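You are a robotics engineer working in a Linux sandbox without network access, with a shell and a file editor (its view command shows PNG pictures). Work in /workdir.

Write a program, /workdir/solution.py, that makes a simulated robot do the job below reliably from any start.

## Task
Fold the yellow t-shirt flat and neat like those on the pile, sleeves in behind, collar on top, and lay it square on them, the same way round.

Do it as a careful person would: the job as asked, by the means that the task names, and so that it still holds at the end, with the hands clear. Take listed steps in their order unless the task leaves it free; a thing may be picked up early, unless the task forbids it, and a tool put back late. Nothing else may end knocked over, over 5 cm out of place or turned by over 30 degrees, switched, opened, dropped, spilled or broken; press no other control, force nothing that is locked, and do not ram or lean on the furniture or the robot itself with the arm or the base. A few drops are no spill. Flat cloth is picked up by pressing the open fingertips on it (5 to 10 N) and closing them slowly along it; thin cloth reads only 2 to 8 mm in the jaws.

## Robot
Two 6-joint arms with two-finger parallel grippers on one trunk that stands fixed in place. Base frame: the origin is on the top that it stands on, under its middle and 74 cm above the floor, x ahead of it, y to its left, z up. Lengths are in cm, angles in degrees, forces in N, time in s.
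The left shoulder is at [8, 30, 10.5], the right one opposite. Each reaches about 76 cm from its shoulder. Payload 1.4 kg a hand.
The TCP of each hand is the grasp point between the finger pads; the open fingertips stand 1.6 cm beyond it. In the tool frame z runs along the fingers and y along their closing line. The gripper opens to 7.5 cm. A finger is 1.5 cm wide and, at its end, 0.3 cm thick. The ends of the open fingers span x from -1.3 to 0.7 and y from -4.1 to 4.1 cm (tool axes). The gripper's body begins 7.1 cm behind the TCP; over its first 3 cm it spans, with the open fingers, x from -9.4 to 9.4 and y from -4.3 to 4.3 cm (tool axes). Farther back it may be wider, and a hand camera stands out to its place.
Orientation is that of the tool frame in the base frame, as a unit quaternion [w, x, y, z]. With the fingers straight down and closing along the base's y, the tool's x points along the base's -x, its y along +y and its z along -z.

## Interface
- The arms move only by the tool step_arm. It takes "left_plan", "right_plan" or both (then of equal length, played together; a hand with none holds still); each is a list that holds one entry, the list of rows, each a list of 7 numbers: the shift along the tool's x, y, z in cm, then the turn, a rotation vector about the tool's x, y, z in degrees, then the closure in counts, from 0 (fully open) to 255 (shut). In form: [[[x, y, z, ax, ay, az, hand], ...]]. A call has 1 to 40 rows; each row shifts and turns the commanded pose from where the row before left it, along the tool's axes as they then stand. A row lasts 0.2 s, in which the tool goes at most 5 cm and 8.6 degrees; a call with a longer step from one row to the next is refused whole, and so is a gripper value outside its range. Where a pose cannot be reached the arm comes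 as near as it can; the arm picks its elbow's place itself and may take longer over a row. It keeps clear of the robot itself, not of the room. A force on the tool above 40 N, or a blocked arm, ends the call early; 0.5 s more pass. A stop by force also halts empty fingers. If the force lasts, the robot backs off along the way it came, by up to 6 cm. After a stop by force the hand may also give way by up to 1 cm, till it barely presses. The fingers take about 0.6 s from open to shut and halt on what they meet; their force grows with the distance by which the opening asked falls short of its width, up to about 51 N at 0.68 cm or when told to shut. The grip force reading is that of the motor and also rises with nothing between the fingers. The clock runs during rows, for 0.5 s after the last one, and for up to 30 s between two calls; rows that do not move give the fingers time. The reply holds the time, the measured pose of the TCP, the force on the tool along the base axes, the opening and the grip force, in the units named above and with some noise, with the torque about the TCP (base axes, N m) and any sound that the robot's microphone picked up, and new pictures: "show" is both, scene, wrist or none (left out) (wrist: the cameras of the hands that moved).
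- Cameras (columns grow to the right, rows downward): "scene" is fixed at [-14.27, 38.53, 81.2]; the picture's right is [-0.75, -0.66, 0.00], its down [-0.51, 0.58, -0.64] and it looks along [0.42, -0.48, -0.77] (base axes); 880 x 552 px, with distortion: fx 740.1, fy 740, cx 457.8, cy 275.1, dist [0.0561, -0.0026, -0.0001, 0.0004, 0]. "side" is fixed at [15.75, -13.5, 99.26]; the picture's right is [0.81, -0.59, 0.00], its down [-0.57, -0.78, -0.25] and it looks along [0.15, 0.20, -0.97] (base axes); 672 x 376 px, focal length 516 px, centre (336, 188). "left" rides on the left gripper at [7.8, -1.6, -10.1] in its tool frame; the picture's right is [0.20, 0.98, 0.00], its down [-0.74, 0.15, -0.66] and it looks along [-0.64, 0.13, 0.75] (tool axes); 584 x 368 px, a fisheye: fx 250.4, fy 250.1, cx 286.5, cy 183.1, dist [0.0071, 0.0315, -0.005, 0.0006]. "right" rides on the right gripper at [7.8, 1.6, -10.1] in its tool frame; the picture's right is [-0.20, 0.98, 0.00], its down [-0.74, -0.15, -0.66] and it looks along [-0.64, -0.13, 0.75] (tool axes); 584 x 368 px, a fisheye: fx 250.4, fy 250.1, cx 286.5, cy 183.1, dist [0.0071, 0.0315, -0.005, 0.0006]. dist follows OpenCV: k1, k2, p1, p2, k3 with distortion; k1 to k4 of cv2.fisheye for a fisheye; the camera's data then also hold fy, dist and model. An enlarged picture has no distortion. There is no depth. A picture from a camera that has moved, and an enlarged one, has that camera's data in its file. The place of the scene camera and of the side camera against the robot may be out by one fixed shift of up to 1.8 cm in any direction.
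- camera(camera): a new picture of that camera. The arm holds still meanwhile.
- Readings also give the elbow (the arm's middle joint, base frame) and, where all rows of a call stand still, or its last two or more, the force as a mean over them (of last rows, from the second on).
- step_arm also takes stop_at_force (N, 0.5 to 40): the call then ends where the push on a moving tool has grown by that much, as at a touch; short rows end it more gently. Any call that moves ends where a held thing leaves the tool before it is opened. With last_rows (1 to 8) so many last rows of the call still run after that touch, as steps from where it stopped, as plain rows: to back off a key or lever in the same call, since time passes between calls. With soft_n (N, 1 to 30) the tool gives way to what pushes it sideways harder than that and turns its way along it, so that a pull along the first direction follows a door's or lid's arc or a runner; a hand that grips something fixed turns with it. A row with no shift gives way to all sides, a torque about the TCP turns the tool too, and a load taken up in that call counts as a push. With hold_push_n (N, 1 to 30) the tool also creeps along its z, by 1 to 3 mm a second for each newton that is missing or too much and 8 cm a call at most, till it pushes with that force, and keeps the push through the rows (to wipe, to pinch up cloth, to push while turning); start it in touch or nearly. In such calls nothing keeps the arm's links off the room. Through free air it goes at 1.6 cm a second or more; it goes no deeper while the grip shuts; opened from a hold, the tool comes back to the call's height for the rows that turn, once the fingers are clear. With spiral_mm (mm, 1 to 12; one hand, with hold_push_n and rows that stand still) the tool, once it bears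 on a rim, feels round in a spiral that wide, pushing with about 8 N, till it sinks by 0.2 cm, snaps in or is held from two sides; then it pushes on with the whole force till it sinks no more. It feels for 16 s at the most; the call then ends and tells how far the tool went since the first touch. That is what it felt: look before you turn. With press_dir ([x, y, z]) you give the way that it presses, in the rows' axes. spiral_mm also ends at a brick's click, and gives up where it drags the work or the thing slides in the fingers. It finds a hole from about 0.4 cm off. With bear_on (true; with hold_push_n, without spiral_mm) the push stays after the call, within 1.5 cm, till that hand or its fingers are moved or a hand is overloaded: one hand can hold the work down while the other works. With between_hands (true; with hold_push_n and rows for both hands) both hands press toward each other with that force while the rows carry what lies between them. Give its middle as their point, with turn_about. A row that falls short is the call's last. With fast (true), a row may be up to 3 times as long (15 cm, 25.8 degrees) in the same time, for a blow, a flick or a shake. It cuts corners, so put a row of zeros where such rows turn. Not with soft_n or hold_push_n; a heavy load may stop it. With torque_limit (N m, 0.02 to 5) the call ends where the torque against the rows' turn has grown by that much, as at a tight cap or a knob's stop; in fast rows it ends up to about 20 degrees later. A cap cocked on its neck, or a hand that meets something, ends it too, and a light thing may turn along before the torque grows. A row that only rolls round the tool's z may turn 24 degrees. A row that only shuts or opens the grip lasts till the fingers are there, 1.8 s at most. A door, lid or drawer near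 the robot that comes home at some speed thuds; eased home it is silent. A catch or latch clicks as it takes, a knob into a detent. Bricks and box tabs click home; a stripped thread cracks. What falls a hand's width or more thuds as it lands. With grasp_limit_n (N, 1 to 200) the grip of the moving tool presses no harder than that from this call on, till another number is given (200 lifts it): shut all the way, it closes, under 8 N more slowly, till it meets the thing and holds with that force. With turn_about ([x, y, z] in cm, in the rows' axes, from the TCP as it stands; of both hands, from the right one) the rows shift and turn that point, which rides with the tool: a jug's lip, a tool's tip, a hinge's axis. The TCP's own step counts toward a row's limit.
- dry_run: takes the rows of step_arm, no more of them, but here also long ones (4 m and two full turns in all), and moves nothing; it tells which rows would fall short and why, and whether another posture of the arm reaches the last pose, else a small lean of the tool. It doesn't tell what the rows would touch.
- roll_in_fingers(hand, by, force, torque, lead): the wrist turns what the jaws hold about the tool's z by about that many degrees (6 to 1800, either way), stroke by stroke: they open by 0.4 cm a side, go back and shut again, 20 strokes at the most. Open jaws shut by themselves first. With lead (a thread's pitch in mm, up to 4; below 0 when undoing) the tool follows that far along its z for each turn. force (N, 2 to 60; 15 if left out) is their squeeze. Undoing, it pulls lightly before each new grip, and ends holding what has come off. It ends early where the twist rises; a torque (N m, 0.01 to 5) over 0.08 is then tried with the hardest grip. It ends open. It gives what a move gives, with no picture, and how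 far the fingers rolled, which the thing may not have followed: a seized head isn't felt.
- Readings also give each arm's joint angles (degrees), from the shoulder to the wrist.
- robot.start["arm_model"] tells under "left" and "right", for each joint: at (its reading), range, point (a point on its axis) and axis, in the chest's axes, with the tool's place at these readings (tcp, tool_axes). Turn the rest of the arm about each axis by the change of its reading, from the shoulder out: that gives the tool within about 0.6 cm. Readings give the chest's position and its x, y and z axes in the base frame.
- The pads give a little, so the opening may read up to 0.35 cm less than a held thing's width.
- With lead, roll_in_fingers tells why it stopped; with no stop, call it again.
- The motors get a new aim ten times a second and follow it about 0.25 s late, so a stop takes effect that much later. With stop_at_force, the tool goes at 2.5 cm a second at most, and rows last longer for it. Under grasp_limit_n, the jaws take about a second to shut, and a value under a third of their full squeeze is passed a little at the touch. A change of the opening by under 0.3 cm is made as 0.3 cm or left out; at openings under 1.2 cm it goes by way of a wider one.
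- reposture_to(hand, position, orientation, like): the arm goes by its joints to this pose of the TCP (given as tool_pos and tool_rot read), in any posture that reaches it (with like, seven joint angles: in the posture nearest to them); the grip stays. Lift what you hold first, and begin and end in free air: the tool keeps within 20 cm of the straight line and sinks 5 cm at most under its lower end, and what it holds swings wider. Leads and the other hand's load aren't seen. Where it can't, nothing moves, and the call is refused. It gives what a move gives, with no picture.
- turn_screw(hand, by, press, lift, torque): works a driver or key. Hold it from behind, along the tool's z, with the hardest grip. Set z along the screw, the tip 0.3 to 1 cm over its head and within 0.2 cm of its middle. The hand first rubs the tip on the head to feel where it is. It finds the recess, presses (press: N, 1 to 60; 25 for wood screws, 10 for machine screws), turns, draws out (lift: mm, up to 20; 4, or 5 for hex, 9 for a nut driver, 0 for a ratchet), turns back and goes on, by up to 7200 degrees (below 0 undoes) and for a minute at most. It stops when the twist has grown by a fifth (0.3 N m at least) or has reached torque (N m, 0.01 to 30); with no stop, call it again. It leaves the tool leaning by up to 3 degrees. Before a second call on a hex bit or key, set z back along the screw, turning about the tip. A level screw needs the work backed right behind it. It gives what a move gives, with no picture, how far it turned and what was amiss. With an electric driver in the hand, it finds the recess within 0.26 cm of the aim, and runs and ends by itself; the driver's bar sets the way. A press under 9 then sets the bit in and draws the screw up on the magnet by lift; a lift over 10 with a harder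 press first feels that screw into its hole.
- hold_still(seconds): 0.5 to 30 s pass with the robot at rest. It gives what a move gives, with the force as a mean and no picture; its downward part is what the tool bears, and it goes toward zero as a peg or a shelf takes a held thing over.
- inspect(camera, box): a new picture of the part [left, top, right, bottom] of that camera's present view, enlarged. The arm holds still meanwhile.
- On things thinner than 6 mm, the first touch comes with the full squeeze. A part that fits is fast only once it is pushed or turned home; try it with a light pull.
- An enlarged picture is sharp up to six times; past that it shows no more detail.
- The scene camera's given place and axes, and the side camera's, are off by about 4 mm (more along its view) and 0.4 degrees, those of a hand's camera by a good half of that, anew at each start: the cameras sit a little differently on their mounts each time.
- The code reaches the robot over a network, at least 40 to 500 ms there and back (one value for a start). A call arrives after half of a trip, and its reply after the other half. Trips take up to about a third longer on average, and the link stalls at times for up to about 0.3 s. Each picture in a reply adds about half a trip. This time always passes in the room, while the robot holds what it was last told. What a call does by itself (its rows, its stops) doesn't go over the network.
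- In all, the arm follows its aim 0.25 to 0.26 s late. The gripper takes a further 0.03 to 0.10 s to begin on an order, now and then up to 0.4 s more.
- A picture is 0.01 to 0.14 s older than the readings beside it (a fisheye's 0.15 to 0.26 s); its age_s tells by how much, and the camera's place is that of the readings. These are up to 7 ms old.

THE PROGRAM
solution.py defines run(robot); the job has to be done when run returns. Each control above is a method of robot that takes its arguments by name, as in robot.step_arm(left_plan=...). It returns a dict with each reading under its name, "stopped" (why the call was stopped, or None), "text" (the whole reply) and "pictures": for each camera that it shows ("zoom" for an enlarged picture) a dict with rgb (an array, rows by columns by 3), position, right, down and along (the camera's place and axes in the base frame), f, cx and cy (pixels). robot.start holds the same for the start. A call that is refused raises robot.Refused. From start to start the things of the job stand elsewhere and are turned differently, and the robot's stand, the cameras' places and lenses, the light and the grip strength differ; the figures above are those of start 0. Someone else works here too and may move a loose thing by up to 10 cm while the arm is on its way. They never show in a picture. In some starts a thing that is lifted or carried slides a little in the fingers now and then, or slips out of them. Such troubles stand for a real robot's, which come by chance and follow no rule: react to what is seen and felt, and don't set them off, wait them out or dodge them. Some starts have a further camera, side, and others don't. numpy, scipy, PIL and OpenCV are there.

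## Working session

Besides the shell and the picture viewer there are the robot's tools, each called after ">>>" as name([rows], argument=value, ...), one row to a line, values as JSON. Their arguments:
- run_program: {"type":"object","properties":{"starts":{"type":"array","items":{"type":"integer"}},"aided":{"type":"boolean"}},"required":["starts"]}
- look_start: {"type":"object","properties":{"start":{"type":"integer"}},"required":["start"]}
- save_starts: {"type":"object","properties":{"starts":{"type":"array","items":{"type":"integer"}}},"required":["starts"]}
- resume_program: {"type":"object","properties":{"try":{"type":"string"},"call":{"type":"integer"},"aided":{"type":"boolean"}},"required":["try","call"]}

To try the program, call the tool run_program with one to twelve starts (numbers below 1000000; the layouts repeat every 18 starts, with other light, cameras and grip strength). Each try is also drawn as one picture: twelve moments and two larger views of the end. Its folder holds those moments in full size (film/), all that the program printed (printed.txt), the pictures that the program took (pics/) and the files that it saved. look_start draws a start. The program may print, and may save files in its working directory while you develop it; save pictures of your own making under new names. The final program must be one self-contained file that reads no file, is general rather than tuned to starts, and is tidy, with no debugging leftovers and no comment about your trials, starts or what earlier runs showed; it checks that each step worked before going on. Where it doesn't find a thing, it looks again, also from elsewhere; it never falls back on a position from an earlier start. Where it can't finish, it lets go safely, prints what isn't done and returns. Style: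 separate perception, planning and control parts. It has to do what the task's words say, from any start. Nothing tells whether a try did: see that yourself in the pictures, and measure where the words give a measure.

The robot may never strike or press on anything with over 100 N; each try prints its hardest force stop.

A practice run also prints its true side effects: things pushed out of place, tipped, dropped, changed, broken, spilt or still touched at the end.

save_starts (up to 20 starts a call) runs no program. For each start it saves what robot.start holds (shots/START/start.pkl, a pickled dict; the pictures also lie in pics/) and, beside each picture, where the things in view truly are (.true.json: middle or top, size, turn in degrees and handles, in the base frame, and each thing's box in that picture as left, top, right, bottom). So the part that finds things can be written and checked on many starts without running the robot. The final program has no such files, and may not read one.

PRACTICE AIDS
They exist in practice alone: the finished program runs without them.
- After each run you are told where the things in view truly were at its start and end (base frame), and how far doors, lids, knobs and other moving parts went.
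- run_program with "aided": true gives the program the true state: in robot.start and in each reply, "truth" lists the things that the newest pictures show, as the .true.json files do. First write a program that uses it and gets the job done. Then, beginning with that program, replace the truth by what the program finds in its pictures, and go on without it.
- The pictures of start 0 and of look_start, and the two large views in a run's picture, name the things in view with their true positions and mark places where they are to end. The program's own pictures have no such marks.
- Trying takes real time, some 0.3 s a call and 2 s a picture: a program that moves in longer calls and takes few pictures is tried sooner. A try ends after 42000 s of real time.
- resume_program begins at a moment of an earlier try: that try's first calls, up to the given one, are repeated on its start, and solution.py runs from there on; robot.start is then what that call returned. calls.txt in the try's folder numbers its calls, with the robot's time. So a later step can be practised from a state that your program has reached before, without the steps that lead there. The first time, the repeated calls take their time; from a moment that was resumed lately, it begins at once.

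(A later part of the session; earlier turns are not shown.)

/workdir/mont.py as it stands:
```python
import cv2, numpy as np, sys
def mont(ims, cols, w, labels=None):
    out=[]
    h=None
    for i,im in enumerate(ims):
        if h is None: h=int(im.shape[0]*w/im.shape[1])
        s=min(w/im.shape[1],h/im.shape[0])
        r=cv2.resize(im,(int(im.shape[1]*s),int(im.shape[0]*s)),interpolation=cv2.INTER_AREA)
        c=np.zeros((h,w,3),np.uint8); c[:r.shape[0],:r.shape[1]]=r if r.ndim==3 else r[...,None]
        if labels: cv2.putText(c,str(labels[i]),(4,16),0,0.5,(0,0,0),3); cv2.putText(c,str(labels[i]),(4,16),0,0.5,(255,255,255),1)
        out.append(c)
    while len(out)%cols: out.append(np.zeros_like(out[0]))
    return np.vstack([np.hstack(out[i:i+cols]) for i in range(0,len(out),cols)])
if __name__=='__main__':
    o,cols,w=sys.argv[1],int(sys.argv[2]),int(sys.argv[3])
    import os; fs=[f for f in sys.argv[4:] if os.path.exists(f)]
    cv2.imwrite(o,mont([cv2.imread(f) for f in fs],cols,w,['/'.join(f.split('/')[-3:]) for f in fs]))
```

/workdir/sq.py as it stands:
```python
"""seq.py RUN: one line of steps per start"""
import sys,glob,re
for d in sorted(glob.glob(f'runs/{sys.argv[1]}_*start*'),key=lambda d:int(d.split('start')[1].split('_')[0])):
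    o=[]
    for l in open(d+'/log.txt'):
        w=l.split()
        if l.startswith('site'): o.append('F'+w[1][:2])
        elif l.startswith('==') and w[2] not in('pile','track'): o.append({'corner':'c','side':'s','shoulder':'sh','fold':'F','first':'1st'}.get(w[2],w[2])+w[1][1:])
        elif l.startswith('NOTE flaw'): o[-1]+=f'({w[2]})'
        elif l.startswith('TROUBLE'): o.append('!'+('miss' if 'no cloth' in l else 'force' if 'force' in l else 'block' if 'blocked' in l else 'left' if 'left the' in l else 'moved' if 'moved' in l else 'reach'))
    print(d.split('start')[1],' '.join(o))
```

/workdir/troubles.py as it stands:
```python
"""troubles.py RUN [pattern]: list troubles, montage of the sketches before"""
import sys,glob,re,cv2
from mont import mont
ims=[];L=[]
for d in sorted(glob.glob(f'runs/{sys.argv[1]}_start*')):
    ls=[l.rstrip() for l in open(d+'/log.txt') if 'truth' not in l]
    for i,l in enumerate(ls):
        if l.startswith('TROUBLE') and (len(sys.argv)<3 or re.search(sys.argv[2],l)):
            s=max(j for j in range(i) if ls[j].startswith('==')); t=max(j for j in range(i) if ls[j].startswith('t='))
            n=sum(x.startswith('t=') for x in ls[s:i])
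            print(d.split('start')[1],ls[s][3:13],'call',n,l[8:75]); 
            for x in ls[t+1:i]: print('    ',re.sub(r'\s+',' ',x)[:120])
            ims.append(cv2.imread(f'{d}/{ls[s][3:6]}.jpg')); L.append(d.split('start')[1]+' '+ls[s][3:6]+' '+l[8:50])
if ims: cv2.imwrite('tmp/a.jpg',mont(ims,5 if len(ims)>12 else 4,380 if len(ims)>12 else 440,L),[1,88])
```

```bash
cd /workdir && sed -n 300,580p src/c_plan.py
```

```text
    merit = rng.normal(0, 0.5, len(points)) - 0.04 * angle
    picks = []
    if len(points) and len(released) == 2:
        height = abs((points - released[0]) @ turned(unit(released[0] - released[1]), 90))
        apex = np.argmax(height + merit)
        ends = [np.argmax(merit - length(points - place)) for place in released]
        ends.sort(key=lambda i: rng.normal(0, 2) - length(points[i] - points[apex]))
        picks = [[apex, end] for end in ends if height[apex] > 9 and length(points[apex] - points[end]) > 22]
        merit += height
    elif len(points) and len(released) == 1:
        far = np.argmax(length(points - released[0]) + merit)
        near = np.argmax(length(points - points[far]) + merit)
        picks = [[far, near]] if length(points[far] - points[near]) > 38 else []
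        merit += length(points - released[0])
    else:
        merit += 0.3 * np.minimum(points[:, 0], 24)
        depth += 1.0
    choices = [[edge_grasp(points[i], inward[i], depth) for i in pick] for pick in picks + list(np.argsort(-merit)[:, None])]
    cells = GRID[grown(outline.mask, -1.5) & site.free]
    if len(cells):
        choices.append([Grasp(cells[np.argmin(length(cells - site.centre))], 90.0, FULL_GAP)])
    return choices


def fold_line(side):
    """The shoulder end and the hem end of a side fold, in the pattern."""
    return np.array([[2.9, side * 10.2], [SHIRT_LENGTH, side * 10.4]])


def open_fold_line(outline, match, site):
    """Both ends of a side fold's line on the table, if the shirt lies open around them; else None."""
    best, line = 0.0, None
    for side in (1, -1):
        landmarks = np.array([NECK, HEM]) * [1, side]
        shifts = [local_shift(outline, match, length(OPEN.points - mark) < 8, 1.6) for mark in landmarks]
        ends = match.place(fold_line(side) + shifts)
        gaps, nearest = cKDTree(outline.rim).query(ends)
        ends = outline.rim[nearest]
        fits = [match.fit[length(OPEN.points - mark) < 8].mean() for mark in landmarks]
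        merit = min(fits) + match.fit[side * OPEN.points[:, 1] > FOLDED_WIDTH / 2].mean()
        if min(fits) > 0.45 and gaps.max() < 1.0 and merit > 1.2 and ends[:, 0].mean() > best and on_grid(site.free, ends).all():
            best, line = ends[:, 0].mean(), ends
    return line


def line_grasps(ends):
    """Pinches that gather the cloth into a ridge along the line between two rim points."""
    along = unit(ends[1] - ends[0])
    return [Grasp(end + way * 1.6 * along, angle_of(along) + 90, 4.2) for end, way in zip(ends, (1, -1))]


def side_grasps(outline, match, site, depth):
    """Choices of pinches at the top and the bottom of one side of a recognised shirt, best first."""
    places, inward = match.place(OPEN.points), -turned(OPEN.normals, match.angle)
    seam = OPEN.points[:, 0] < SHIRT_LENGTH - 0.1
    lying = (ndimage.uniform_filter1d(match.fit, 3, mode="wrap") > 0.55) & seam & (abs(OPEN.points[:, 1]) > NECK[1])
    points, inward, local = places[lying], inward[lying], OPEN.points[lying]
    doubt = np.zeros(len(points))
    tips, tip_inward, _ = usable_corners(outline, site)
    if len(tips):
        gap, nearest = OPEN.tree.query(match.local(tips))
        points, inward = np.r_[points, tips], np.r_[inward, tip_inward]
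        local, doubt = np.r_[local, OPEN.points[nearest]], np.r_[doubt, np.where(gap < 5, gap, np.inf)]
    doubt += np.where(on_grid(site.free, points + inward), 0.4 * np.maximum(24 - points[:, 0], 0), np.inf)
    choices = []
    for side in (1, -1) if len(points) else ():
        wanted = np.array([fold_line(side)[0], [SHIRT_LENGTH - 1.5, side * HEM[1]]])
        cost = length(local - wanted[:, None]) + doubt
        top, bottom = cost.argmin(1)
        if cost[0, top] < 23 and cost[1, bottom] < 14:
            choices.append((cost[0, top] + cost[1, bottom], [edge_grasp(points[i], inward[i], depth) for i in (top, bottom)]))
    return [grasps for _, grasps in sorted(choices, key=lambda choice: choice[0])]


def shoulder_grasps(outline, match, site, depth):
    """Pinches on the rim nearest to where the far shoulder and hem corner belong, whether or not they lie flat."""
    free = np.flatnonzero(on_grid(site.free, outline.rim - outline.normals) & outline.sure)
    wanted = match.place(np.array([(6.0, 16.0), HEM]) * [1, far_side(match)])
    picks = free[length(outline.rim[free] - wanted[:, None]).argmin(1)] if len(free) else []
    return [[edge_grasp(outline.rim[i], -outline.normals[i], depth) for i in picks]] if len(picks) else []


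def far_side(frame):
    """The sign of y, in a shirt's frame, on the side away from the robot."""
    return 1 if wrapped(frame.angle) < 0 else -1


def plan_fetch(postures, outline, pile):
    """A pinch on a shirt that lies on or beside the pile, or None."""
    depth, beside = depth_of(outline.mask), pile.outside(GRID)
    cost = np.where((depth > 1) & (abs(beside) > 2) & postures.site.table, 0.1 * length(GRID - postures.site.centre) - np.minimum(depth, 5), np.inf)
    while cost.min() < np.inf:
        cell = np.unravel_index(np.argmin(cost), cost.shape)
        point = at_height(GRID[cell], (PILE_HEIGHT + 0.5) * (beside[cell] < 0))
        options = [(hand, Aim(point, postures.facing(hand, point, pile.angle + quarter), gap=6.0)) for hand in HANDS for quarter in (0, 90, 180, 270)
                   if (pile.outside(point[:2] + np.outer([3, -3], heading(pile.angle + quarter + 90))) * np.sign(beside[cell])).min() > 1]
        strains = [postures.strain(hand, [aim], exact=True) for hand, aim in options]
        if min(strains, default=np.inf) < np.inf:
            return dict([options[np.argmin(strains)]])
        cost[length(GRID - point[:2]) < 4] = np.inf
    return None


def plan_shove(postures, outline, frame, goal, z):
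    """The hand, and its aims before and after, that slide the shirt from one frame toward another by pressing on it; or None.

    The fingers press where the friction under the shirt has its line of action, so that the cloth keeps its shape."""
    cells = GRID[::4, ::4][outline.mask[::4, ::4]]
    middle = cells.mean(0)
    turn = np.clip(wrapped(goal.angle - frame.angle), -90, 90)
    moved = Frame(goal.place(frame.local(middle)), turn)
    slip = unit(moved.place(cells - middle) - cells)
    pull, moment = slip.mean(0), (turned(cells - middle, 90) * slip).sum(1).mean()
    depth = depth_of(outline.mask)
    inner = GRID[depth > min(8.0, depth.max() - 0.5)]
    point = inner[np.argmin(length(inner - middle - turned(pull, -90) * moment / (pull @ pull + 0.1)))]
    start, end = at_height(point, z), at_height(moved.place(point - middle), z)
    options = [(hand, Aim(start, yaw, gap=FULL_GAP), Aim(end, yaw + 1.08 * turn, gap=FULL_GAP))
               for hand in HANDS for yaw in postures.chains[hand].bearing(start) + np.arange(-105, 106, 15)]
    costs = [postures.strain(hand, aims, exact=True) + 0.3 * length(start[:2] - postures.chains[hand].foot)
             + 0.1 * abs(wrapped(aims[0].yaw - frame.angle, 180)) for hand, *aims in options]
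    return options[np.argmin(costs)] if min(costs) < np.inf else None


@dataclass
class Flip:
    """How both hands take an edge of the shirt and lay it over.

    ends are the hands' last places in the shirt's frame, way is their direction on the table,
    and still marks the part of the rim that stays lying."""
    aims: dict
    ends: dict
    way: np.ndarray
    height: float
    slant: float
    still: np.ndarray

    def drag(self):
        """How far the inner fingers draw the shirt along as they close."""
        return -0.42 * np.mean([aim.gap for aim in self.aims.values()]) * self.way

    def course(self, postures, frame):
        """The cost and the stops of the hands' arcs over a shirt that lies in this frame."""
        runs = {hand: frame.place(self.ends[hand]) - aim.pos[:2] for hand, aim in self.aims.items()}
        costs, stops = zip(*(postures.splayed({
            hand: Aim(at_height(aim.pos[:2] + share * runs[hand], self.height + rise * min(length(runs[hand]), 21.0)),
                      aim.yaw, tuple(aim.lean - share ** 3 * self.slant * self.way)) for hand, aim in self.aims.items()})
            for share, rise in ((0.25, 0.29), (0.57, 0.36), (0.83, 0.23), (1.0, 0.0))))
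        return sum(costs), stops


def near_side_flaw(outline, match):
    """The worst fault of the near side's fold, as a multiple of what is allowed."""
    (top, bottom), bulge = folded_edge(outline, match, -far_side(match))
    log("NOTE near", top.round(1), bottom.round(1), bulge.round(1))  # dev
    return max(abs(top - FOLDED_WIDTH / 2) / 1.6, abs(bottom - FOLDED_WIDTH / 2) / 2.0, abs(top - bottom) / 2.5, bulge / 1.3)


def far_side_flaw(match):
    """How much of the rim that should lie open is out of place, as a multiple of what is allowed."""
    return (1 - match.fit[far_side(match) * OPEN.points[:, 1] > -6].mean()) / 0.25


def side_flip_grasps(outline, match):
    """Pinches across the far cuff and the far side seam, at the hem."""
    side = far_side(match)
    inward, local = -side * heading(match.angle + 90), match.local(outline.rim) * [1, side]
    facing = np.flatnonzero(outline.normals @ inward < -0.5)
    corner = local[np.argmax(local @ [0.6, 0.8])]
    picks = (facing[np.argmin(length(local[facing] - wanted))] for wanted in ((13.0, 23.0), corner - (2.0, 0.0)))
    return [edge_grasp(outline.rim[i], inward, depth) for i, depth in zip(picks, (3.5, 3.0))]


def plan_side_flip(postures, outline, match):
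    """The flip of the far side about a line that runs parallel to the near fold, or None."""
    side, aims = far_side(match), postures.share(side_flip_grasps(outline, match))
    if aims is None:
        return None
    ends, near = {}, folded_edge(outline, match, -side)[0]
    for hand, aim in aims.items():
        x, y = match.local(aim.pos) * [1, side]
        fold = FOLDED_WIDTH - np.interp(x, (0, SHIRT_LENGTH), near) + 0.5 * (near[0] - FOLDED_WIDTH / 2)
        ends[hand] = x, side * (2 * fold - y + aim.gap / 2)
    slant = np.clip(3 * (match.place(list(ends.values()))[:, 0].min() - 17), 0, 20)
    return Flip(aims, ends, -side * heading(match.angle + 90), 1.8, slant, side * match.local(outline.rim)[:, 1] < 6)


def plan_hem_flip(postures, outline, strip):
    """The flip of a strip's hem onto its shoulders, or None where the two arms have no room for it."""
    side, way, depth = far_side(strip), -heading(strip.angle), 3.2
    across = {hand: -SIDE[hand] * (strip.width / 2 - 2.6) for hand in HANDS}
    grasps = {hand: edge_grasp(strip.place([strip.length + strip.skew * y / strip.width, y]), way, depth) for hand, y in across.items()}
    cost, aims = postures.splayed({hand: Aim(at_height(grasp.point, 0.0), wrapped(strip.angle + side * 90), gap=grasp.gap)
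                                   for hand, grasp in grasps.items()})
    ends = {hand: (2 * PACKET_LENGTH - strip.length + depth + 1.8, y) for hand, y in across.items()}
    flip = Flip(aims, ends, way, 2.5, 0.0, strip.local(outline.rim)[:, 0] < 26)
    return flip if cost < 25 and flip.course(postures, Frame(strip.origin + flip.drag(), strip.angle))[0] < 90 else None


def place_for_hem_flip(postures, outline, strip):
    """Where the strip has to lie for that flip, or None."""
    sign = -far_side(strip)
    for dx, dy, turn in sorted(itertools.product((0, -2, 2), (0, -2, 2, 4, 6, 8), (0, -6, 8)), key=lambda d: length(np.array(d) * [1, 1, 0.3])):
        goal = strip.moved([30 + dx, sign * (dy - 4)], sign * (110 + turn))
        if not postures.site.taken[goal.outside(GRID) < -1].any() and plan_hem_flip(postures, outline, goal):
            return goal
    return None


def along_middle(postures, hand, quarter, slab, x, z, slant, gap=0.0):
    """An aim over a folded shirt's middle line, x from its collar end, that closes along that line and slants toward the collar."""
    return Aim(at_height(slab.place([x, 0]), z), postures.facing(hand, slab.middle(), slab.angle + quarter), tuple(-slant * heading(slab.angle)), gap)


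@dataclass
class Scoop:
    """How a hand slides a finger under the packet's folded end, shuts on it and lifts it till it hangs."""
    outside: Aim
    inside: Aim
    shut: Aim
    lifting: list


def plan_scoop(postures, hand, quarter, packet):
    """The scoop, or None where the hand cannot make it."""
    def aim(depth, z, slant=SCOOP_SLANT, gap=0.0):
        ahead, up = gap / 2 * heading(slant)
        return along_middle(postures, hand, quarter, packet, packet.length - depth - ahead, z + up, slant, gap)

    low = [aim(-3.0, 0.0, gap=FULL_GAP), aim(SCOOP_DEPTH, 0.0, gap=FULL_GAP), aim(SCOOP_DEPTH, 2.0)]
    lifting = [aim(SCOOP_DEPTH + 3, 9.0, SCOOP_SLANT / 2), aim(SCOOP_DEPTH + 8, packet.length - 4, 0.0), aim(packet.length - 5, packet.length + 6, 0.0)]
    fits = on_grid(postures.site.free, packet.place([packet.length + 4, 0]))
    return Scoop(*low, lifting) if fits and postures.strain(hand, low, exact=True) + postures.strain(hand, lifting) < 20 else None


def place_for_scoop(postures, hand, quarter, packet):
    """Where the packet has to lie for that scoop, or None."""
    for angle, x, y in itertools.product((115, 130, 100), (32, 29), (13, 9, 16)):
        goal = packet.moved([x, -SIDE[hand] * y], SIDE[hand] * angle)
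        if plan_scoop(postures, hand, quarter, goal):
            return goal
    return None


@dataclass
class Laying:
    """How a hand lowers the hanging packet onto the pile, collar first, and draws off over the folded end."""
    hand: str
    quarter: float
    cost: float
    above: Aim
    lowering: list
    leaving: list


def laying_by(postures, hand, quarter, packet, pile, beyond):
    def stop(x, up, slant, gap=0.0):
        changes = np.arange(-40, 41, 5)
        options = [along_middle(postures, hand, quarter, pile, x, PILE_HEIGHT + up, slant + change, gap) for change in changes]
        costs = postures.strains(hand, options, exact=up < 3) + 0.4 * abs(changes)
        return costs.min(), options[np.argmin(costs)]

    end, hang = (pile.length + packet.length) / 2 - 5.5 + beyond, packet.length - 4.0
    arc = [(end - hang * (1 - ahead), 1.5 + (hang - 1) * up, turn / 6) for turn in (0, 25, 50, 70, 90) for up, ahead in [heading(turn)]]
    costs, aims = zip(*(stop(*place) for place in [(end - hang - 1, hang + 5, 0), *arc,
                                                   (end + 4, 2.2, 15, 5.0), (end + 9, 3.0, 15, 5.0), (end + 9, 9.0, 0, 5.0)]))
    crowding = max(15.0 - length(aims[0].pos[:2] - postures.chains[hand].foot), 0)
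    return Laying(hand, quarter, np.mean(costs) + 2 * beyond + 8 * crowding, aims[0], aims[1:-3], aims[-3:])


def plan_laying(postures, packet, pile):
    """The best laying, or None. Where the collar end of the pile is too near the arm, the packet is laid a little beyond it."""
    hand = nearer_hand(pile.middle())
    plans = [laying_by(postures, hand, quarter, packet, pile, beyond) for quarter in (90, -90) for beyond in np.arange(0, 11, 1.5)]
    return min((plan for plan in plans if plan.cost < np.inf), key=lambda plan: plan.cost, default=None)
```

```bash
cd /workdir && python sq.py 031 2>&1 | cut -c1-900; cat ed.py build.py; ls runs | tail -15; nproc; free -g
```

```text
42 F49 c03 c04 c05 c06 c07 s08 !reach s09 !block s10 !miss c11 c12 c13 !miss c14 !miss c15 !block c16 c17 s18 c19 c20
43 F44 c03 c04 c05 s06 s07 F08 F09 1st10(0.81) 1st11(1.62) s12 F13 1st14(1.14) s15 s16 s17 sh18 s19
44 F49 c03 c04 c05 s06 !miss s07 F08 F09 1st10(0.35) 1st11(0.44) 1st12(0.59) 1st13(0.53) 1st14(0.57) 1st15(0.61) 1st16(0.59) F17 s18 !miss s19 s20 sh21 s22
45 F54 c03 c04 c05 s06 !block s07 !block s08 c09 s10 s11 F12 1st13(1.02) F14 F15 1st16(1.39) F17 F18 1st19(1.49)
46 F45 c03 c04 c05 s06 s07 s08 F09 s10 F11 s12 F13 s14 !force s15 !force s16 sh17 s18
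47 F44 c03 c04 !miss c05 c06 s07 F08 F09 1st10(0.33) 1st11(2.9) s12 F13 1st14(1.03) F15 F16 1st17(1.21) F18 F19 1st20(1.71) s21
48 F44 c03 c04 c05 c06 s07 c08 !force c09 c10 c11 c12 s13 s14 F15 1st16(0.22) 1st17(2.59) s18
49 F49 c03 c04 c05 s06 F07 1st08(0.44) 1st09(0.51) 1st10(0.53) 1st11(0.54) 1st12(0.55) 1st13(0.55) 1st14(0.58) F15 F16 1st17(2.14) F18 F19 1st20(2.47) F21 F22 1st23(2.57)
50 F49 c04 c05 c06 c07 c08 c09 c10 c11 s12 c13 c14 s15 !reach s16 s17
51 F45 c04 c05 c06 s07 F08 1st09(0.82) 1st10(1.79) s11 F12 1st13(0.53) 1st14 c15 s16 s17 F18 1st19(1.28) F20 F21 1st22(0.76) 1st23
52 F50 c03 c04 c05 s06 F07 F08 1st09(0.77) 1st10(0.81) 1st11(0.87) 1st12(0.79) 1st13(0.89) 1st14(0.87) 1st15(0.9) F16 F17 1st18(0.4) 1st19(0.37) 1st20(0.38) 1st21(0.38) 1st22(0.35) 1st23(0.37) 1st24(0.39)
53 F44 c03 c04 c05 s06 s07 F08 !miss F09 1st10(0.3) 1st11(2.21) s12 F13 1st14(0.34) 1st15(1.47) c16 c17 c18 c19
def ed(f,*pairs):
    f='/workdir/src/'+{'a':'a_model.py','b':'b_percept.py','c':'c_plan.py','d':'d_control.py'}.get(f,f); s=open(f).read()
    for a,b in zip(pairs[::2],pairs[1::2]):
        assert s.count(a)==1,(s.count(a),a); s=s.replace(a,b)
    open(f,'w').write(s)
def cut(f,a,b,new):
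    f='/workdir/src/'+{'a':'a_model.py','b':'b_percept.py','c':'c_plan.py','d':'d_control.py'}.get(f,f); s=open(f).read(); i=s.index(a); j=s.index(b,i) if b else len(s); open(f,'w').write(s[:i]+new+s[j:])
import glob,sys
src=''.join(open(f).read()+'\n' for f in sorted(glob.glob('/workdir/src/[a-d]_*.py')))
if 'final' in sys.argv:
    src=''.join(l for l in src.splitlines(True) if not l.rstrip().endswith('# dev')).rstrip()+'\n'
else:
    src+=open('/workdir/src/dev.py').read()
    for a in sys.argv[1:]: src+=open(a).read()
open('/workdir/solution.py','w').write(src)
030_start32
030_start35
030_start41
031_start42
031_start43
031_start44
031_start45
031_start46
031_start47
031_start48
031_start49
031_start50
031_start51
031_start52
031_start53
2
               total        used        free      shared  buff/cache   available
Mem:               3           0           3           0           0           3
Swap:              0           0           0
```

```bash
cd /workdir && python troubles.py 031 2>&1 | cut -c1-260 | head -120
```

```text
42 s08 side 3 call 3 a hand does not get where it should
      left aim [ 24.5 -16.9 2.5 2.8 30. 1.5 5. ] err [0.2 2.6 8. ] w 5.02 F [2.0, -5.6, 1.0]
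      right aim [ 44.2 -15.9 2.5 2.8 22.5 1.1 5. ] err [ 0.6 -1.3 12.1] w 5.07 F [-3.6, -1.0, -2.5]
42 s09 side 3 call 2 stopped in row 3 (left hand): the arm was blocked (hand on the othe
      left aim [42.7 15. 2.5 3.2 7.5 0.4 6. ] err [-3.9 3.2 5.2] w 5.87 F [0.2, 1.0, 0.9]
      right aim [25. 14. 2.5 3.2 30. 1.7 6. ] err [ 3.8 -4.2 6.1] w 6.04 F [1.0, -1.2, -0.2]
42 s10 side 3 call 2 a hand holds no cloth
      left aim [42.7 14.5 3. 2.7 7.5 0.4 0. ] err [-3. 3.4 -0.9] w 0.0 F [-6.7, 10.0, -2.0]
      right aim [25. 13.6 3. 2.7 30. 1.4 0. ] err [ 2.9 -3.6 0.1] w 0.27 F [4.5, -12.8, -0.4]
42 s13 corner call 2 a hand holds no cloth
      left aim [ 34. -0.5 3. -85. 0. -0. 0. ] err [ 4.5 -3.6 0.8] w 0.0 F [-1.5, -0.2, -1.7]
      right aim [ 15.9 -18.9 3. 6.6 0. 0. 0. ] err [-0.1 2.5 -1.9] w 0.44 F [-0.6, 1.0, -1.9]
42 s14 corner call 2 a hand holds no cloth
      left aim [ 33.6 -0.4 3. -82.7 0. -0. 0. ] err [ 4.5 -3.5 0.9] w 0.0 F [-0.8, 1.3, -1.2]
      right aim [ 15.4 -19.2 3. -3.5 0. -0. 0. ] err [-0.1 2.5 -1.9] w 0.49 F [-0.7, 0.6, -1.9]
42 s15 corner call 1 stopped in row 7 (left hand): the arm was blocked (arm near the oth
      left aim [20.2 17.9 2.5 -7.6 0. -0. 7. ] err [ 4.7 -2.2 5.1] w 6.95 F [-0.6, 1.1, -0.8]
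      right aim [32.9 -1.4 2.5 95.4 -0. 0. 7. ] err [ 3.1 -3.1 4.3] w 7.0 F [5.6, 1.3, 0.8]
44 s06 side 4 call 2 a hand holds no cloth
      left aim [ 18.8 25.4 3. -2.1 -37.5 1.3 0. ] err [ 0.1 0.2 -0.7] w 0.0 F [0.3, -0.2, -2.2]
      right aim [40.5 -5.9 3. 69.6 0. 0. 0. ] err [ 0. 0.6 -0.1] w 0.31 F [-3.9, -1.5, -1.1]
44 s18 side 3 call 2 a hand holds no cloth
      left aim [ 15.2 18.3 3. -134.9 -0. -0. 0. ] err [ 0.1 0.3 -0.4] w 0.0 F [-0.8, -0.2, -1.2]
      right aim [ 16. -21.1 3. 124.1 -0. 0. 0. ] err [ 0.4 0. -0.3] w 0.22 F [0.4, -0.9, -1.9]
45 s06 side 3 call 2 stopped in row 2 (left hand): the arm was blocked (arm near the oth
      left aim [43.5 14.4 2.5 6.4 7.5 0.8 5. ] err [-0.3 0.3 4.9] w 4.89 F [2.6, -0.8, 1.6]
      right aim [21. 11.9 2.5 6.4 0. 0. 5. ] err [ 0.5 -0.3 4.8] w 4.85 F [-0.5, -0.6, 0.0]
45 s07 side 3 call 2 stopped in row 11 (left hand): the arm was blocked; the commanded p
      left aim [43.6 13.9 2.5 6.4 7.5 0.8 6. ] err [-0.5 0.2 6.7] w 6.09 F [-0.8, 0.7, -0.3]
      right aim [21. 11.4 2.5 6.4 0. 0. 6. ] err [-0.2 -1.8 5.6] w 6.05 F [2.1, 0.6, -0.5]
46 s14 side 3 call 2 stopped in row 3 (left hand): the force on the tool passed its limi
      left aim [ 38.1 18.8 3. -51.2 0. -0. 0. ] err [-0.4 -0.4 -2.8] w 4.94 F [0.3, -0.7, 3.1]
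      right aim [ 33. -18.7 3. 27.2 0. 0. 0. ] err [-0.3 0.1 -2.9] w 5.05 F [-0.7, 0.7, 3.5]
46 s15 side 3 call 2 stopped in row 3 (left hand): the force on the tool passed its limi
      left aim [ 37.6 18.4 3. -52. 0. -0. 0. ] err [-0.4 -0. -2.7] w 6.04 F [-0.9, -0.7, 3.4]
      right aim [ 32.8 -18.2 3. 27.2 0. 0. 0. ] err [-0.5 0.2 -2.9] w 5.95 F [0.1, 0.2, 3.4]
47 s04 corner call 2 a hand holds no cloth
      right aim [18.9 -2.7 3. 6.4 0. 0. 0. ] err [-0.3 -0.1 -0.8] w 0.0 F [0.7, -0.5, -0.7]
48 s08 corner call 2 stopped in row 3 (left hand): the force on the tool passed its limi
      left aim [ 43.4 12.7 3. -82.2 0. -0. 0. ] err [-0.4 -0.5 -2.6] w 4.86 F [-1.9, 0.4, 1.1]
      right aim [ 14.7 -20.1 3. -35.7 0. -0. 0. ] err [-0.2 -0.4 -2.9] w 4.84 F [0.4, 0.0, -0.2]
50 s15 side 3 call 3 a hand does not get where it should
      left aim [42. 17.1 2.5 3.2 7.5 0.4 5. ] err [0.1 2. 5.9] w 4.84 F [-5.1, 1.9, -0.6]
      right aim [21.3 16. 2.5 3.2 15. 0.8 5. ] err [ 1.6 -2.2 5.6] w 5.12 F [-1.6, -4.5, -1.1]
53 s08 fold 5 call 2 a hand holds no cloth
      left aim [ 35.9 16.7 3. -96.3 -0. -0. 0. ] err [ 0.1 0.2 -0.8] w 0.0 F [0.0, 0.1, -1.7]
      right aim [ 31.8 -20.6 3. 83.7 0. 0. 0. ] err [ 0.1 0.2 -0.6] w 0.4 F [-0.5, -0.6, -1.7]
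```

```bash
cd /workdir && cat mont.py && python mont.py tmp/a.jpg 4 480 runs/031_start47/s0[7-9].jpg runs/031_start47/s1[0-6].jpg runs/031_start44/s09.jpg runs/031_start44/s10.jpg && grep -n "s09" -A32 runs/031_start47/log.txt | cut -c1-220 | head -60
```

```text
import cv2, numpy as np, sys
def mont(ims, cols, w, labels=None):
    out=[]
    h=None
    for i,im in enumerate(ims):
        if h is None: h=int(im.shape[0]*w/im.shape[1])
        s=min(w/im.shape[1],h/im.shape[0])
        r=cv2.resize(im,(int(im.shape[1]*s),int(im.shape[0]*s)),interpolation=cv2.INTER_AREA)
        c=np.zeros((h,w,3),np.uint8); c[:r.shape[0],:r.shape[1]]=r if r.ndim==3 else r[...,None]
        if labels: cv2.putText(c,str(labels[i]),(4,16),0,0.5,(0,0,0),3); cv2.putText(c,str(labels[i]),(4,16),0,0.5,(255,255,255),1)
        out.append(c)
    while len(out)%cols: out.append(np.zeros_like(out[0]))
    return np.vstack([np.hstack(out[i:i+cols]) for i in range(0,len(out),cols)])
if __name__=='__main__':
    o,cols,w=sys.argv[1],int(sys.argv[2]),int(sys.argv[3])
    import os; fs=[f for f in sys.argv[4:] if os.path.exists(f)]
    cv2.imwrite(o,mont([cv2.imread(f) for f in fs],cols,w,['/'.join(f.split('/')[-3:]) for f in fs]))
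155:== s09 fold 50 A1096 P23 t107 [(array([ 36.3, -20.7]), 186, 4.2), (array([32.4, 16.5]), 186, 4.2)]
156-t=109.8 rows 7 sim 2.6 real 2 
157-    left aim [ 32.4  16.5   2.5 -84.    0.   -0.    4.2] err [-0.8  0.2  0.7] w 4.24 F [0.0, 0.9, 1.5]
158-    right aim [ 36.3 -20.7   2.5  96.   -0.    0.    4.2] err [-0.7 -0.2  0.4] w 4.21 F [0.1, 0.2, 0.5]
159-t=117.4 rows 7 sim 7.6 real 177 
160-    left aim [ 32.4  16.5   3.  -84.    0.   -0.    0. ] err [-0.2  0.2 -0.7] w 0.29 F [0.3, -0.4, -1.6]
161-    right aim [ 36.3 -20.7   3.   96.   -0.    0.    0. ] err [-0.4 -0.1 -0.8] w 0.39 F [0.2, -0.8, -1.4]
162-      truth [[35.6, 18.7, 0.2], [22.1, 17.1, 1.7], [32.1, -16.0, 0.7], [47.0, -15.7, -0.7]] neck [27.7, -24.7, 0.2] open 0.67 top 3.4
163-t=119.7 rows 7 sim 2.3 real 36 
164-    left aim [ 33.   17.8  41.  -90.    0.    0.    0. ] err [-0.1 -0.6 -0.1] w 0.29 F [1.5, -1.9, 1.4]
165-    right aim [ 33.  -22.7  41.   90.    0.    0.    0. ] err [-0.2  0.7  0.2] w 0.38 F [0.3, 2.2, 1.2]
166-      truth [[34.6, 17.9, 37.3], [31.2, 18.9, 17.7], [29.3, -11.6, 7.5], [35.1, -15.8, 29.3]] neck [33.0, -23.7, 30.3] open 0.14 top 42.4
167-t=125.4 rows 24 sim 5.7 real 83 
168-    left aim [ 15.5  17.8   1.5 -90.  -15.    0.    0. ] err [ 0.9 -0.9  0.2] w 0.29 F [0.2, -2.0, 1.5]
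169-    right aim [ 17.9 -22.7   1.5  90.    0.    0.    0. ] err [0.2 0.7 0.2] w 0.38 F [1.5, 0.0, 1.1]
170-      truth [[19.6, 17.5, 0.7], [37.9, 19.4, 0.2], [46.7, -12.4, -3.8], [29.0, -16.6, 1.0]] neck [26.6, -24.2, 0.2] open 0.74 top 3.0
171-t=128.0 rows 10 sim 2.6 real 27 
172-    left aim [ 31.   42.   14.  -10.    0.    0.    4.5] err [-0.3  0.2 -0.2] w 4.54 F [-3.4, -0.9, -2.0]
173-    right aim [ 31.  -42.   14.   10.    0.    0.    4.5] err [ 0.1 -0.3 -0.1] w 4.47 F [-2.4, 0.3, -2.0]
174-      truth [[19.8, 16.9, 0.7], [37.7, 19.5, 0.2], [46.5, -12.4, -3.8], [29.0, -16.4, 1.1]] neck [26.5, -24.0, 0.2] open 0.77 top 2.2
175-STEP fold_far_side 128.0
176-      picture 25 side t=None
177-      picture 26 scene t=None
178-== s10 first []
179-NOTE near 9.6 8.8 0.2
180-NOTE flaw 0.33
181-t=130.6 rows 7 sim 2.6 real 2 
182-    right aim [28.2 -2.8  5.2 95.8  0.   0.   7.5] err [-0.6 -0.3  0.6] w 7.46 F [-0.5, 0.6, 0.3]
183-t=133.6 rows 12 sim 3.0 real 50 
184-    right aim [19.6 -2.7  7.5 95.8  0.   0.   7.5] err [ 0.6  0.7 -0.4] w 7.46 F [0.5, -0.1, -0.5]
185-      truth [[17.1, 16.6, 0.7], [35.1, 16.1, 0.2], [44.1, -8.9, 0.1], [25.0, -15.5, 1.2]] neck [23.1, -23.3, 0.2] open 0.7 top 3.6
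186-t=135.4 rows 6 sim 1.8 real 5 
187-    right aim [ 31.  -42.   14.   10.    0.    0.    4.5] err [ 0.4 -0.3 -0.1] w 4.47 F [2.4, -2.0, 1.3]
```

View /workdir/tmp/a.jpg

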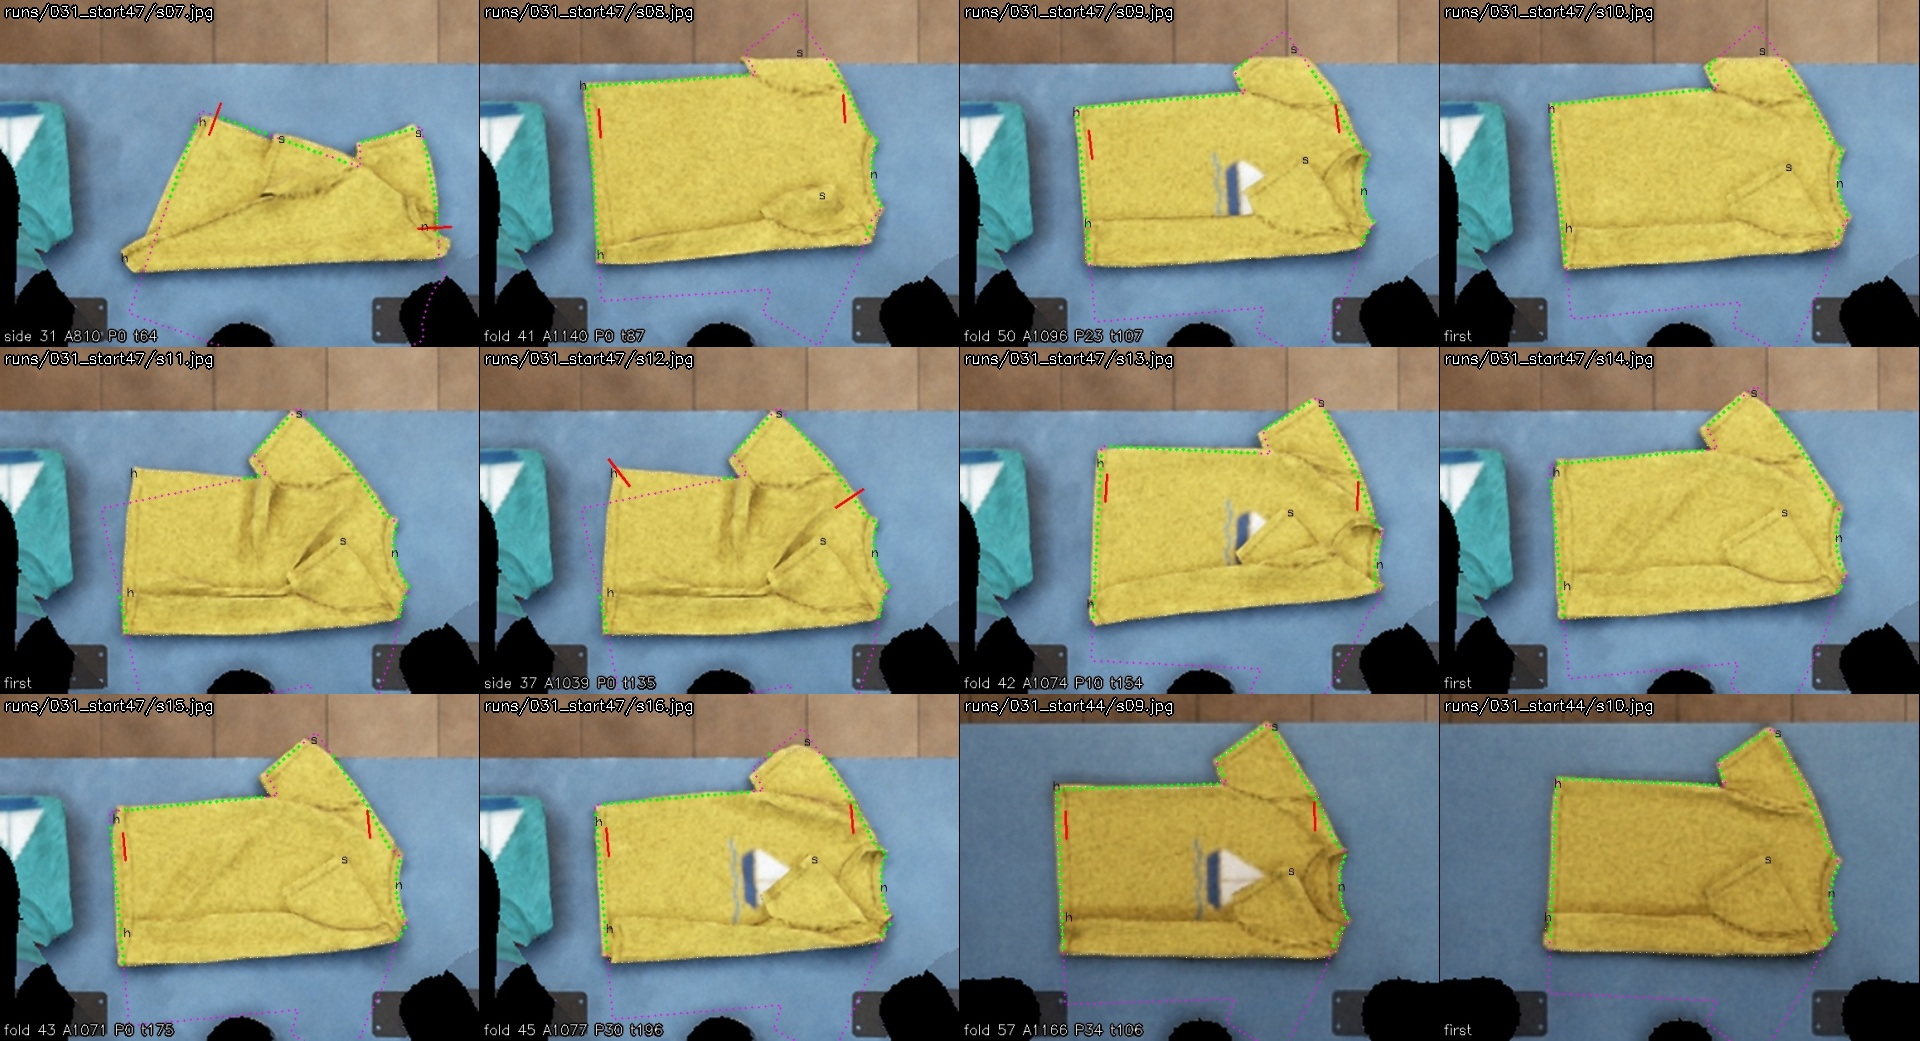

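```bash
cd /workdir && cat rows.py; python rows.py 031 2>&1 | tail -40; grep -h "rows 7 sim" runs/031_start4[4-9]/log.txt | awk '{print $5}' | sort -n | uniq -c; cat devlib.py; cat exp/base.py; ls exp
```

```text
"""rows.py RUN tag,tag,... w [starts]: one row per start with the last sketch of each tag"""
import sys,glob,re,cv2,numpy as np
from mont import mont
tags=sys.argv[2].split(','); ims=[];L=[]
for d in sorted(glob.glob(f'runs/{sys.argv[1]}_*start*'),key=lambda d:int(d.split('start')[1].split('_')[0])):
    s=d.split('start')[1]
    if len(sys.argv)>4 and s not in sys.argv[4].split(','): continue
    ls=[l for l in open(d+'/log.txt') if l.startswith('==')]
    row=[([l[3:6] for l in ls if l[7:].startswith(t)] or [None])[-1] for t in tags]
    if not any(row[1:]): continue
    for r in row:
        im=cv2.imread(f'{d}/{r}.jpg') if r else np.zeros((400,400,3),np.uint8)
        if im.shape[1]>1.2*im.shape[0]: k=(im.shape[1]-im.shape[0])//2; im=im[:,k:-k]
        ims.append(im); L.append(f'{s} {r}')
cv2.imwrite('tmp/a.jpg',mont(ims,len(tags)*(2 if len(tags)<5 else 1),int(sys.argv[3]),L),[1,90])
Traceback (most recent call last):
  File "/workdir/rows.py", line 4, in <module>
    tags=sys.argv[2].split(','); ims=[];L=[]
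         ~~~~~~~~^^^
IndexError: list index out of range
      2 1.4
      1 1.5
      2 2.0
     18 2.1
     13 2.2
      7 2.3
      8 2.4
     12 2.6
     14 2.7
      9 2.8
     12 2.9
      9 3.0
     13 3.1
      2 3.2
      2 3.3
      2 3.5
      3 3.7
      1 3.8
      2 3.9
      3 4.0
      6 7.0
     15 7.1
      6 7.2
      3 7.3
      1 7.4
      4 7.6
      1 8.1
import json,cv2,pickle,glob,sys,os,time,numpy as np
for _f in sorted(glob.glob('/workdir/src/[a-d]_*.py')): exec(compile(open(_f).read(),_f,'exec'))
if os.path.exists('/workdir/src/dev.py'): exec(open('/workdir/src/dev.py').read())
from mont import mont
np.set_printoptions(precision=1,suppress=True,linewidth=200)
def load(f):
    j=json.load(open(f[:-4]+'.json')); j['rgb']=cv2.imread(f)[...,::-1].copy(); return j
def shot(s): return pickle.load(open(f'/workdir/shots/{s}/start.pkl','rb'))
def truth(i):
    T=[json.load(open(f)) for f in glob.glob(f'/workdir/shots/{i}/pics/*.true.json')]
    return [t for j in T for t in (j if isinstance(j,list) else j.get('things',j))]
def layout(i):
    st=shot(i); t=[t for t in truth(i) if 'teal' in t['name']][0]
    a=t['yaw']-90; pile=Slab(np.array(t['centre'][:2])-FOLDED_LENGTH/2*heading(a),a)
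    ch={h:Chain(h,st['arm_model'][h],np.array(st['chest position'])) for h in HANDS}
    f=f'/workdir/tmp/edges{i}.json'
    if not os.path.exists(f):
        class R: start=st
        arms=Arms(R); json.dump([float(v) for v in find_table(PlanView([View(st["pictures"][n],sh) for n,sh in Eyes(R,arms).shifts.items()],arms.balls(),0.0))],open(f,'w'))
    site=Site(json.load(open(f)),pile)
    return pile,site,Postures(ch,site)

def resumed_job(robot):
    import pickle
    cv2.setNumThreads(1)
    log("start keys", list(robot.start), list(robot.start.get("pictures", {})))
    if "arm_model" not in robot.start: robot.start["arm_model"] = pickle.load(open("/workdir/shots/0/start.pkl", "rb"))["arm_model"]
    pics = {}
    for c in ("side", "scene", "left"):
        r = robot.camera(camera=c); log_truth(r); pics[c] = r["pictures"][c]
    robot.start["pictures"] = pics
    job = Job(robot)
    job.pile = true_pile()
    for h in HANDS:
        a = Aim(np.array([31.0, SIDE[h] * 42.0, 14.0]), SIDE[h] * -10.0, gap=4.5); R = orient(job.arms.chains[h], a.vector()[None])[0][0]
        if length(job.arms.tip(h) - a.pos) < 2: job.arms.aim[h], job.arms.sent[h] = a, (a.pos - R @ TIP_IN_TOOL, R)
    job.site = Site(find_table(job.eyes.first), job.pile)
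    job.postures = Postures(job.arms.chains, job.site)
    return job
def look(job, direction, text, z=1.0):
    plan = job.eyes.plan(z); outline = find_shirt(plan, job.site.table); slab = fit_slab(outline, direction)
    keep(plan, outline, slab=slab, text=text, box=(2, 54, round(slab.middle()[1]) - 30, round(slab.middle()[1]) + 30))
    return slab
def try_number():
    n = os.path.basename(os.getcwd()).split("_")[0]
    return int(n) if n.isdigit() else int(os.environ.get("TRY", 0))
a.py
base.py
cal.py
lib.py
```

```bash
cd /workdir && grep -n "def pinch" -A22 tmp/src_ctx6/d_control.py | head -50; for r in 024 026 028 029 030; do echo $r; cat runs/${r}_start*/log.txt 2>/dev/null | grep -A1 "^t=" | grep -B1 " 3\.  .* 0\. *\] err" | grep "^t=" | awk '{print $3, $5}' | sort | uniq -c | sort -rn | head -4; done; head -c 1500 runs/031_start47/calls.txt; grep -n "117.4" runs/031_start47/calls.txt | cut -c1-1200
```

```text
203:    def pinch(self, aims, clear=7.0):
204-        """Presses the open fingertips on the cloth, closes them along it and lifts it a little."""
205-        self.approach(aims, clear)
206-        shut = self.pressed(aims, gap=0.0)
207-        self.arms.move(Leg(self.pressed(aims), seconds=0.4), Leg(self.pressed(aims)), Leg(shut), Leg(shut),
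208-                       Leg({hand: aim.raised(3.0, gap=0.0) for hand, aim in aims.items()}, seconds=0.4))
209-        self.check_grip(aims)
210-
211-    def let_go(self, hands, drift=(0.0, 0.0)):
212-        """Opens the hands, drifting off the cloth, and takes them out of view."""
213-        drift = at_height(drift, 0.6)
214-        self.released = [self.arms.aim[hand].pos[:2] for hand in hands]
215-
216-        def shifted(by):
217-            return {hand: self.arms.aim[hand].to(self.arms.aim[hand].pos + by, gap=3.5) for hand in hands}
218-
219-        self.rest(hands, [Leg(shifted(drift), seconds=0.4), Leg(shifted(2 * drift + UP)), Leg(shifted(2 * drift + 6 * UP), 30)])
220-
221-    def drag_out(self, aims):
222-        """Lets the shirt hang from one hand and lays it down at full length."""
223-        self.pinch(aims, 12.0)
224-        (hand,) = aims
225-        side, chain = SIDE[hand], self.arms.chains[hand]
024
026
028
      1 7 2.9
029
      1 7 2.9
030
1 0.3 s camera
2 0.4 s camera
3 0.6 s camera
4 0.7 s camera
5 1.9 s step_arm
6 2.0 s camera
7 2.2 s camera
8 2.4 s camera
9 2.6 s camera
10 5.2 s step_arm
11 5.3 s camera
12 7.3 s step_arm
13 7.4 s camera
14 9.5 s step_arm
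15 9.6 s camera
16 9.8 s camera
17 12.3 s step_arm
18 14.9 s step_arm
19 19.9 s step_arm
20 22.7 s step_arm
21 22.8 s camera
22 23.0 s camera
23 25.1 s step_arm
24 27.7 s step_arm
25 30.5 s step_arm
26 30.6 s camera
27 30.7 s camera
28 32.8 s step_arm
29 35.5 s step_arm
30 40.8 s step_arm
31 42.8 s step_arm
32 42.9 s camera
33 43.1 s camera
34 45.0 s step_arm
35 52.1 s step_arm
36 54.2 s step_arm
37 55.1 s step_arm
38 56.0 s step_arm
39 61.6 s step_arm
40 64.5 s step_arm
41 64.5 s camera
42 64.7 s camera
43 67.3 s step_arm
44 74.9 s step_arm
45 77.3 s step_arm
46 78.4 s step_arm
47 84.0 s step_arm
48 86.8 s step_arm
49 86.9 s camera
50 87.1 s camera
51 89.4 s step_arm
52 96.5 s step_arm
53 98.8 s step_arm
54 104.4 s step_arm
55 107.2 s step_arm
56 107.3 s camera
57 107.5 s camera
58 109.8 s step_arm
59 117.4 s step_arm
60 119.7 s step_arm
61 125.4 s step_arm
62 128.0 s step_arm
63 128.1 s camera
64 128.3 s camera
65 130.6 s step_arm
66 133.6 s step_arm
67 135.4 s step_arm
68 135.5 s camera
69 135.7 s camera
70 136.1 s camera
71 136.2 s camera
72 138.7 s step_arm
73 141.5 s step_arm
74 143.6 s step_arm
75 144.4 s step_arm
76 145.2 s step_arm
77 150.8 s step_arm
78 154.1 s step_arm
79 154.2 s camera
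80 154.3 s camera
81 156.7 s step_arm
82 163.8 s step_arm
8359:59 117.4 s step_arm
```

```bash
cd /workdir && grep -h "rows 7 sim" runs/030_start*/log.txt | awk '{printf "%.0f\n", $5}' | sort -n | uniq -c; grep -h "rows . sim" runs/02[0-6]_start*/log.txt | awk '{printf "%s %.0f\n", $3, $5}' | sort -n | uniq -c; cat runs/031_start*/log.txt | grep "^t=" | awk '{k=$3; if ($3==7 && $5>4.5) k="pinch"; else if ($3>15) k="long"; else k="short"; s[k]+=$5; r[k]+=$7; n[k]++} END {for (k in s) print k, n[k], s[k], r[k]}'
```

```text
      2 2 1
      1 3 1
      4 4 2
      1 5 1
      2 5 2
      5 6 2
      2 6 3
      1 7 2
      5 7 3
      1 7 4
      1 7 7
      1 7 8
      1 8 2
      1 8 4
      1 8 8
      2 9 2
      4 9 3
long 146 825.7 16722
short 832 2051.7 21295
pinch 63 450.9 10501
```

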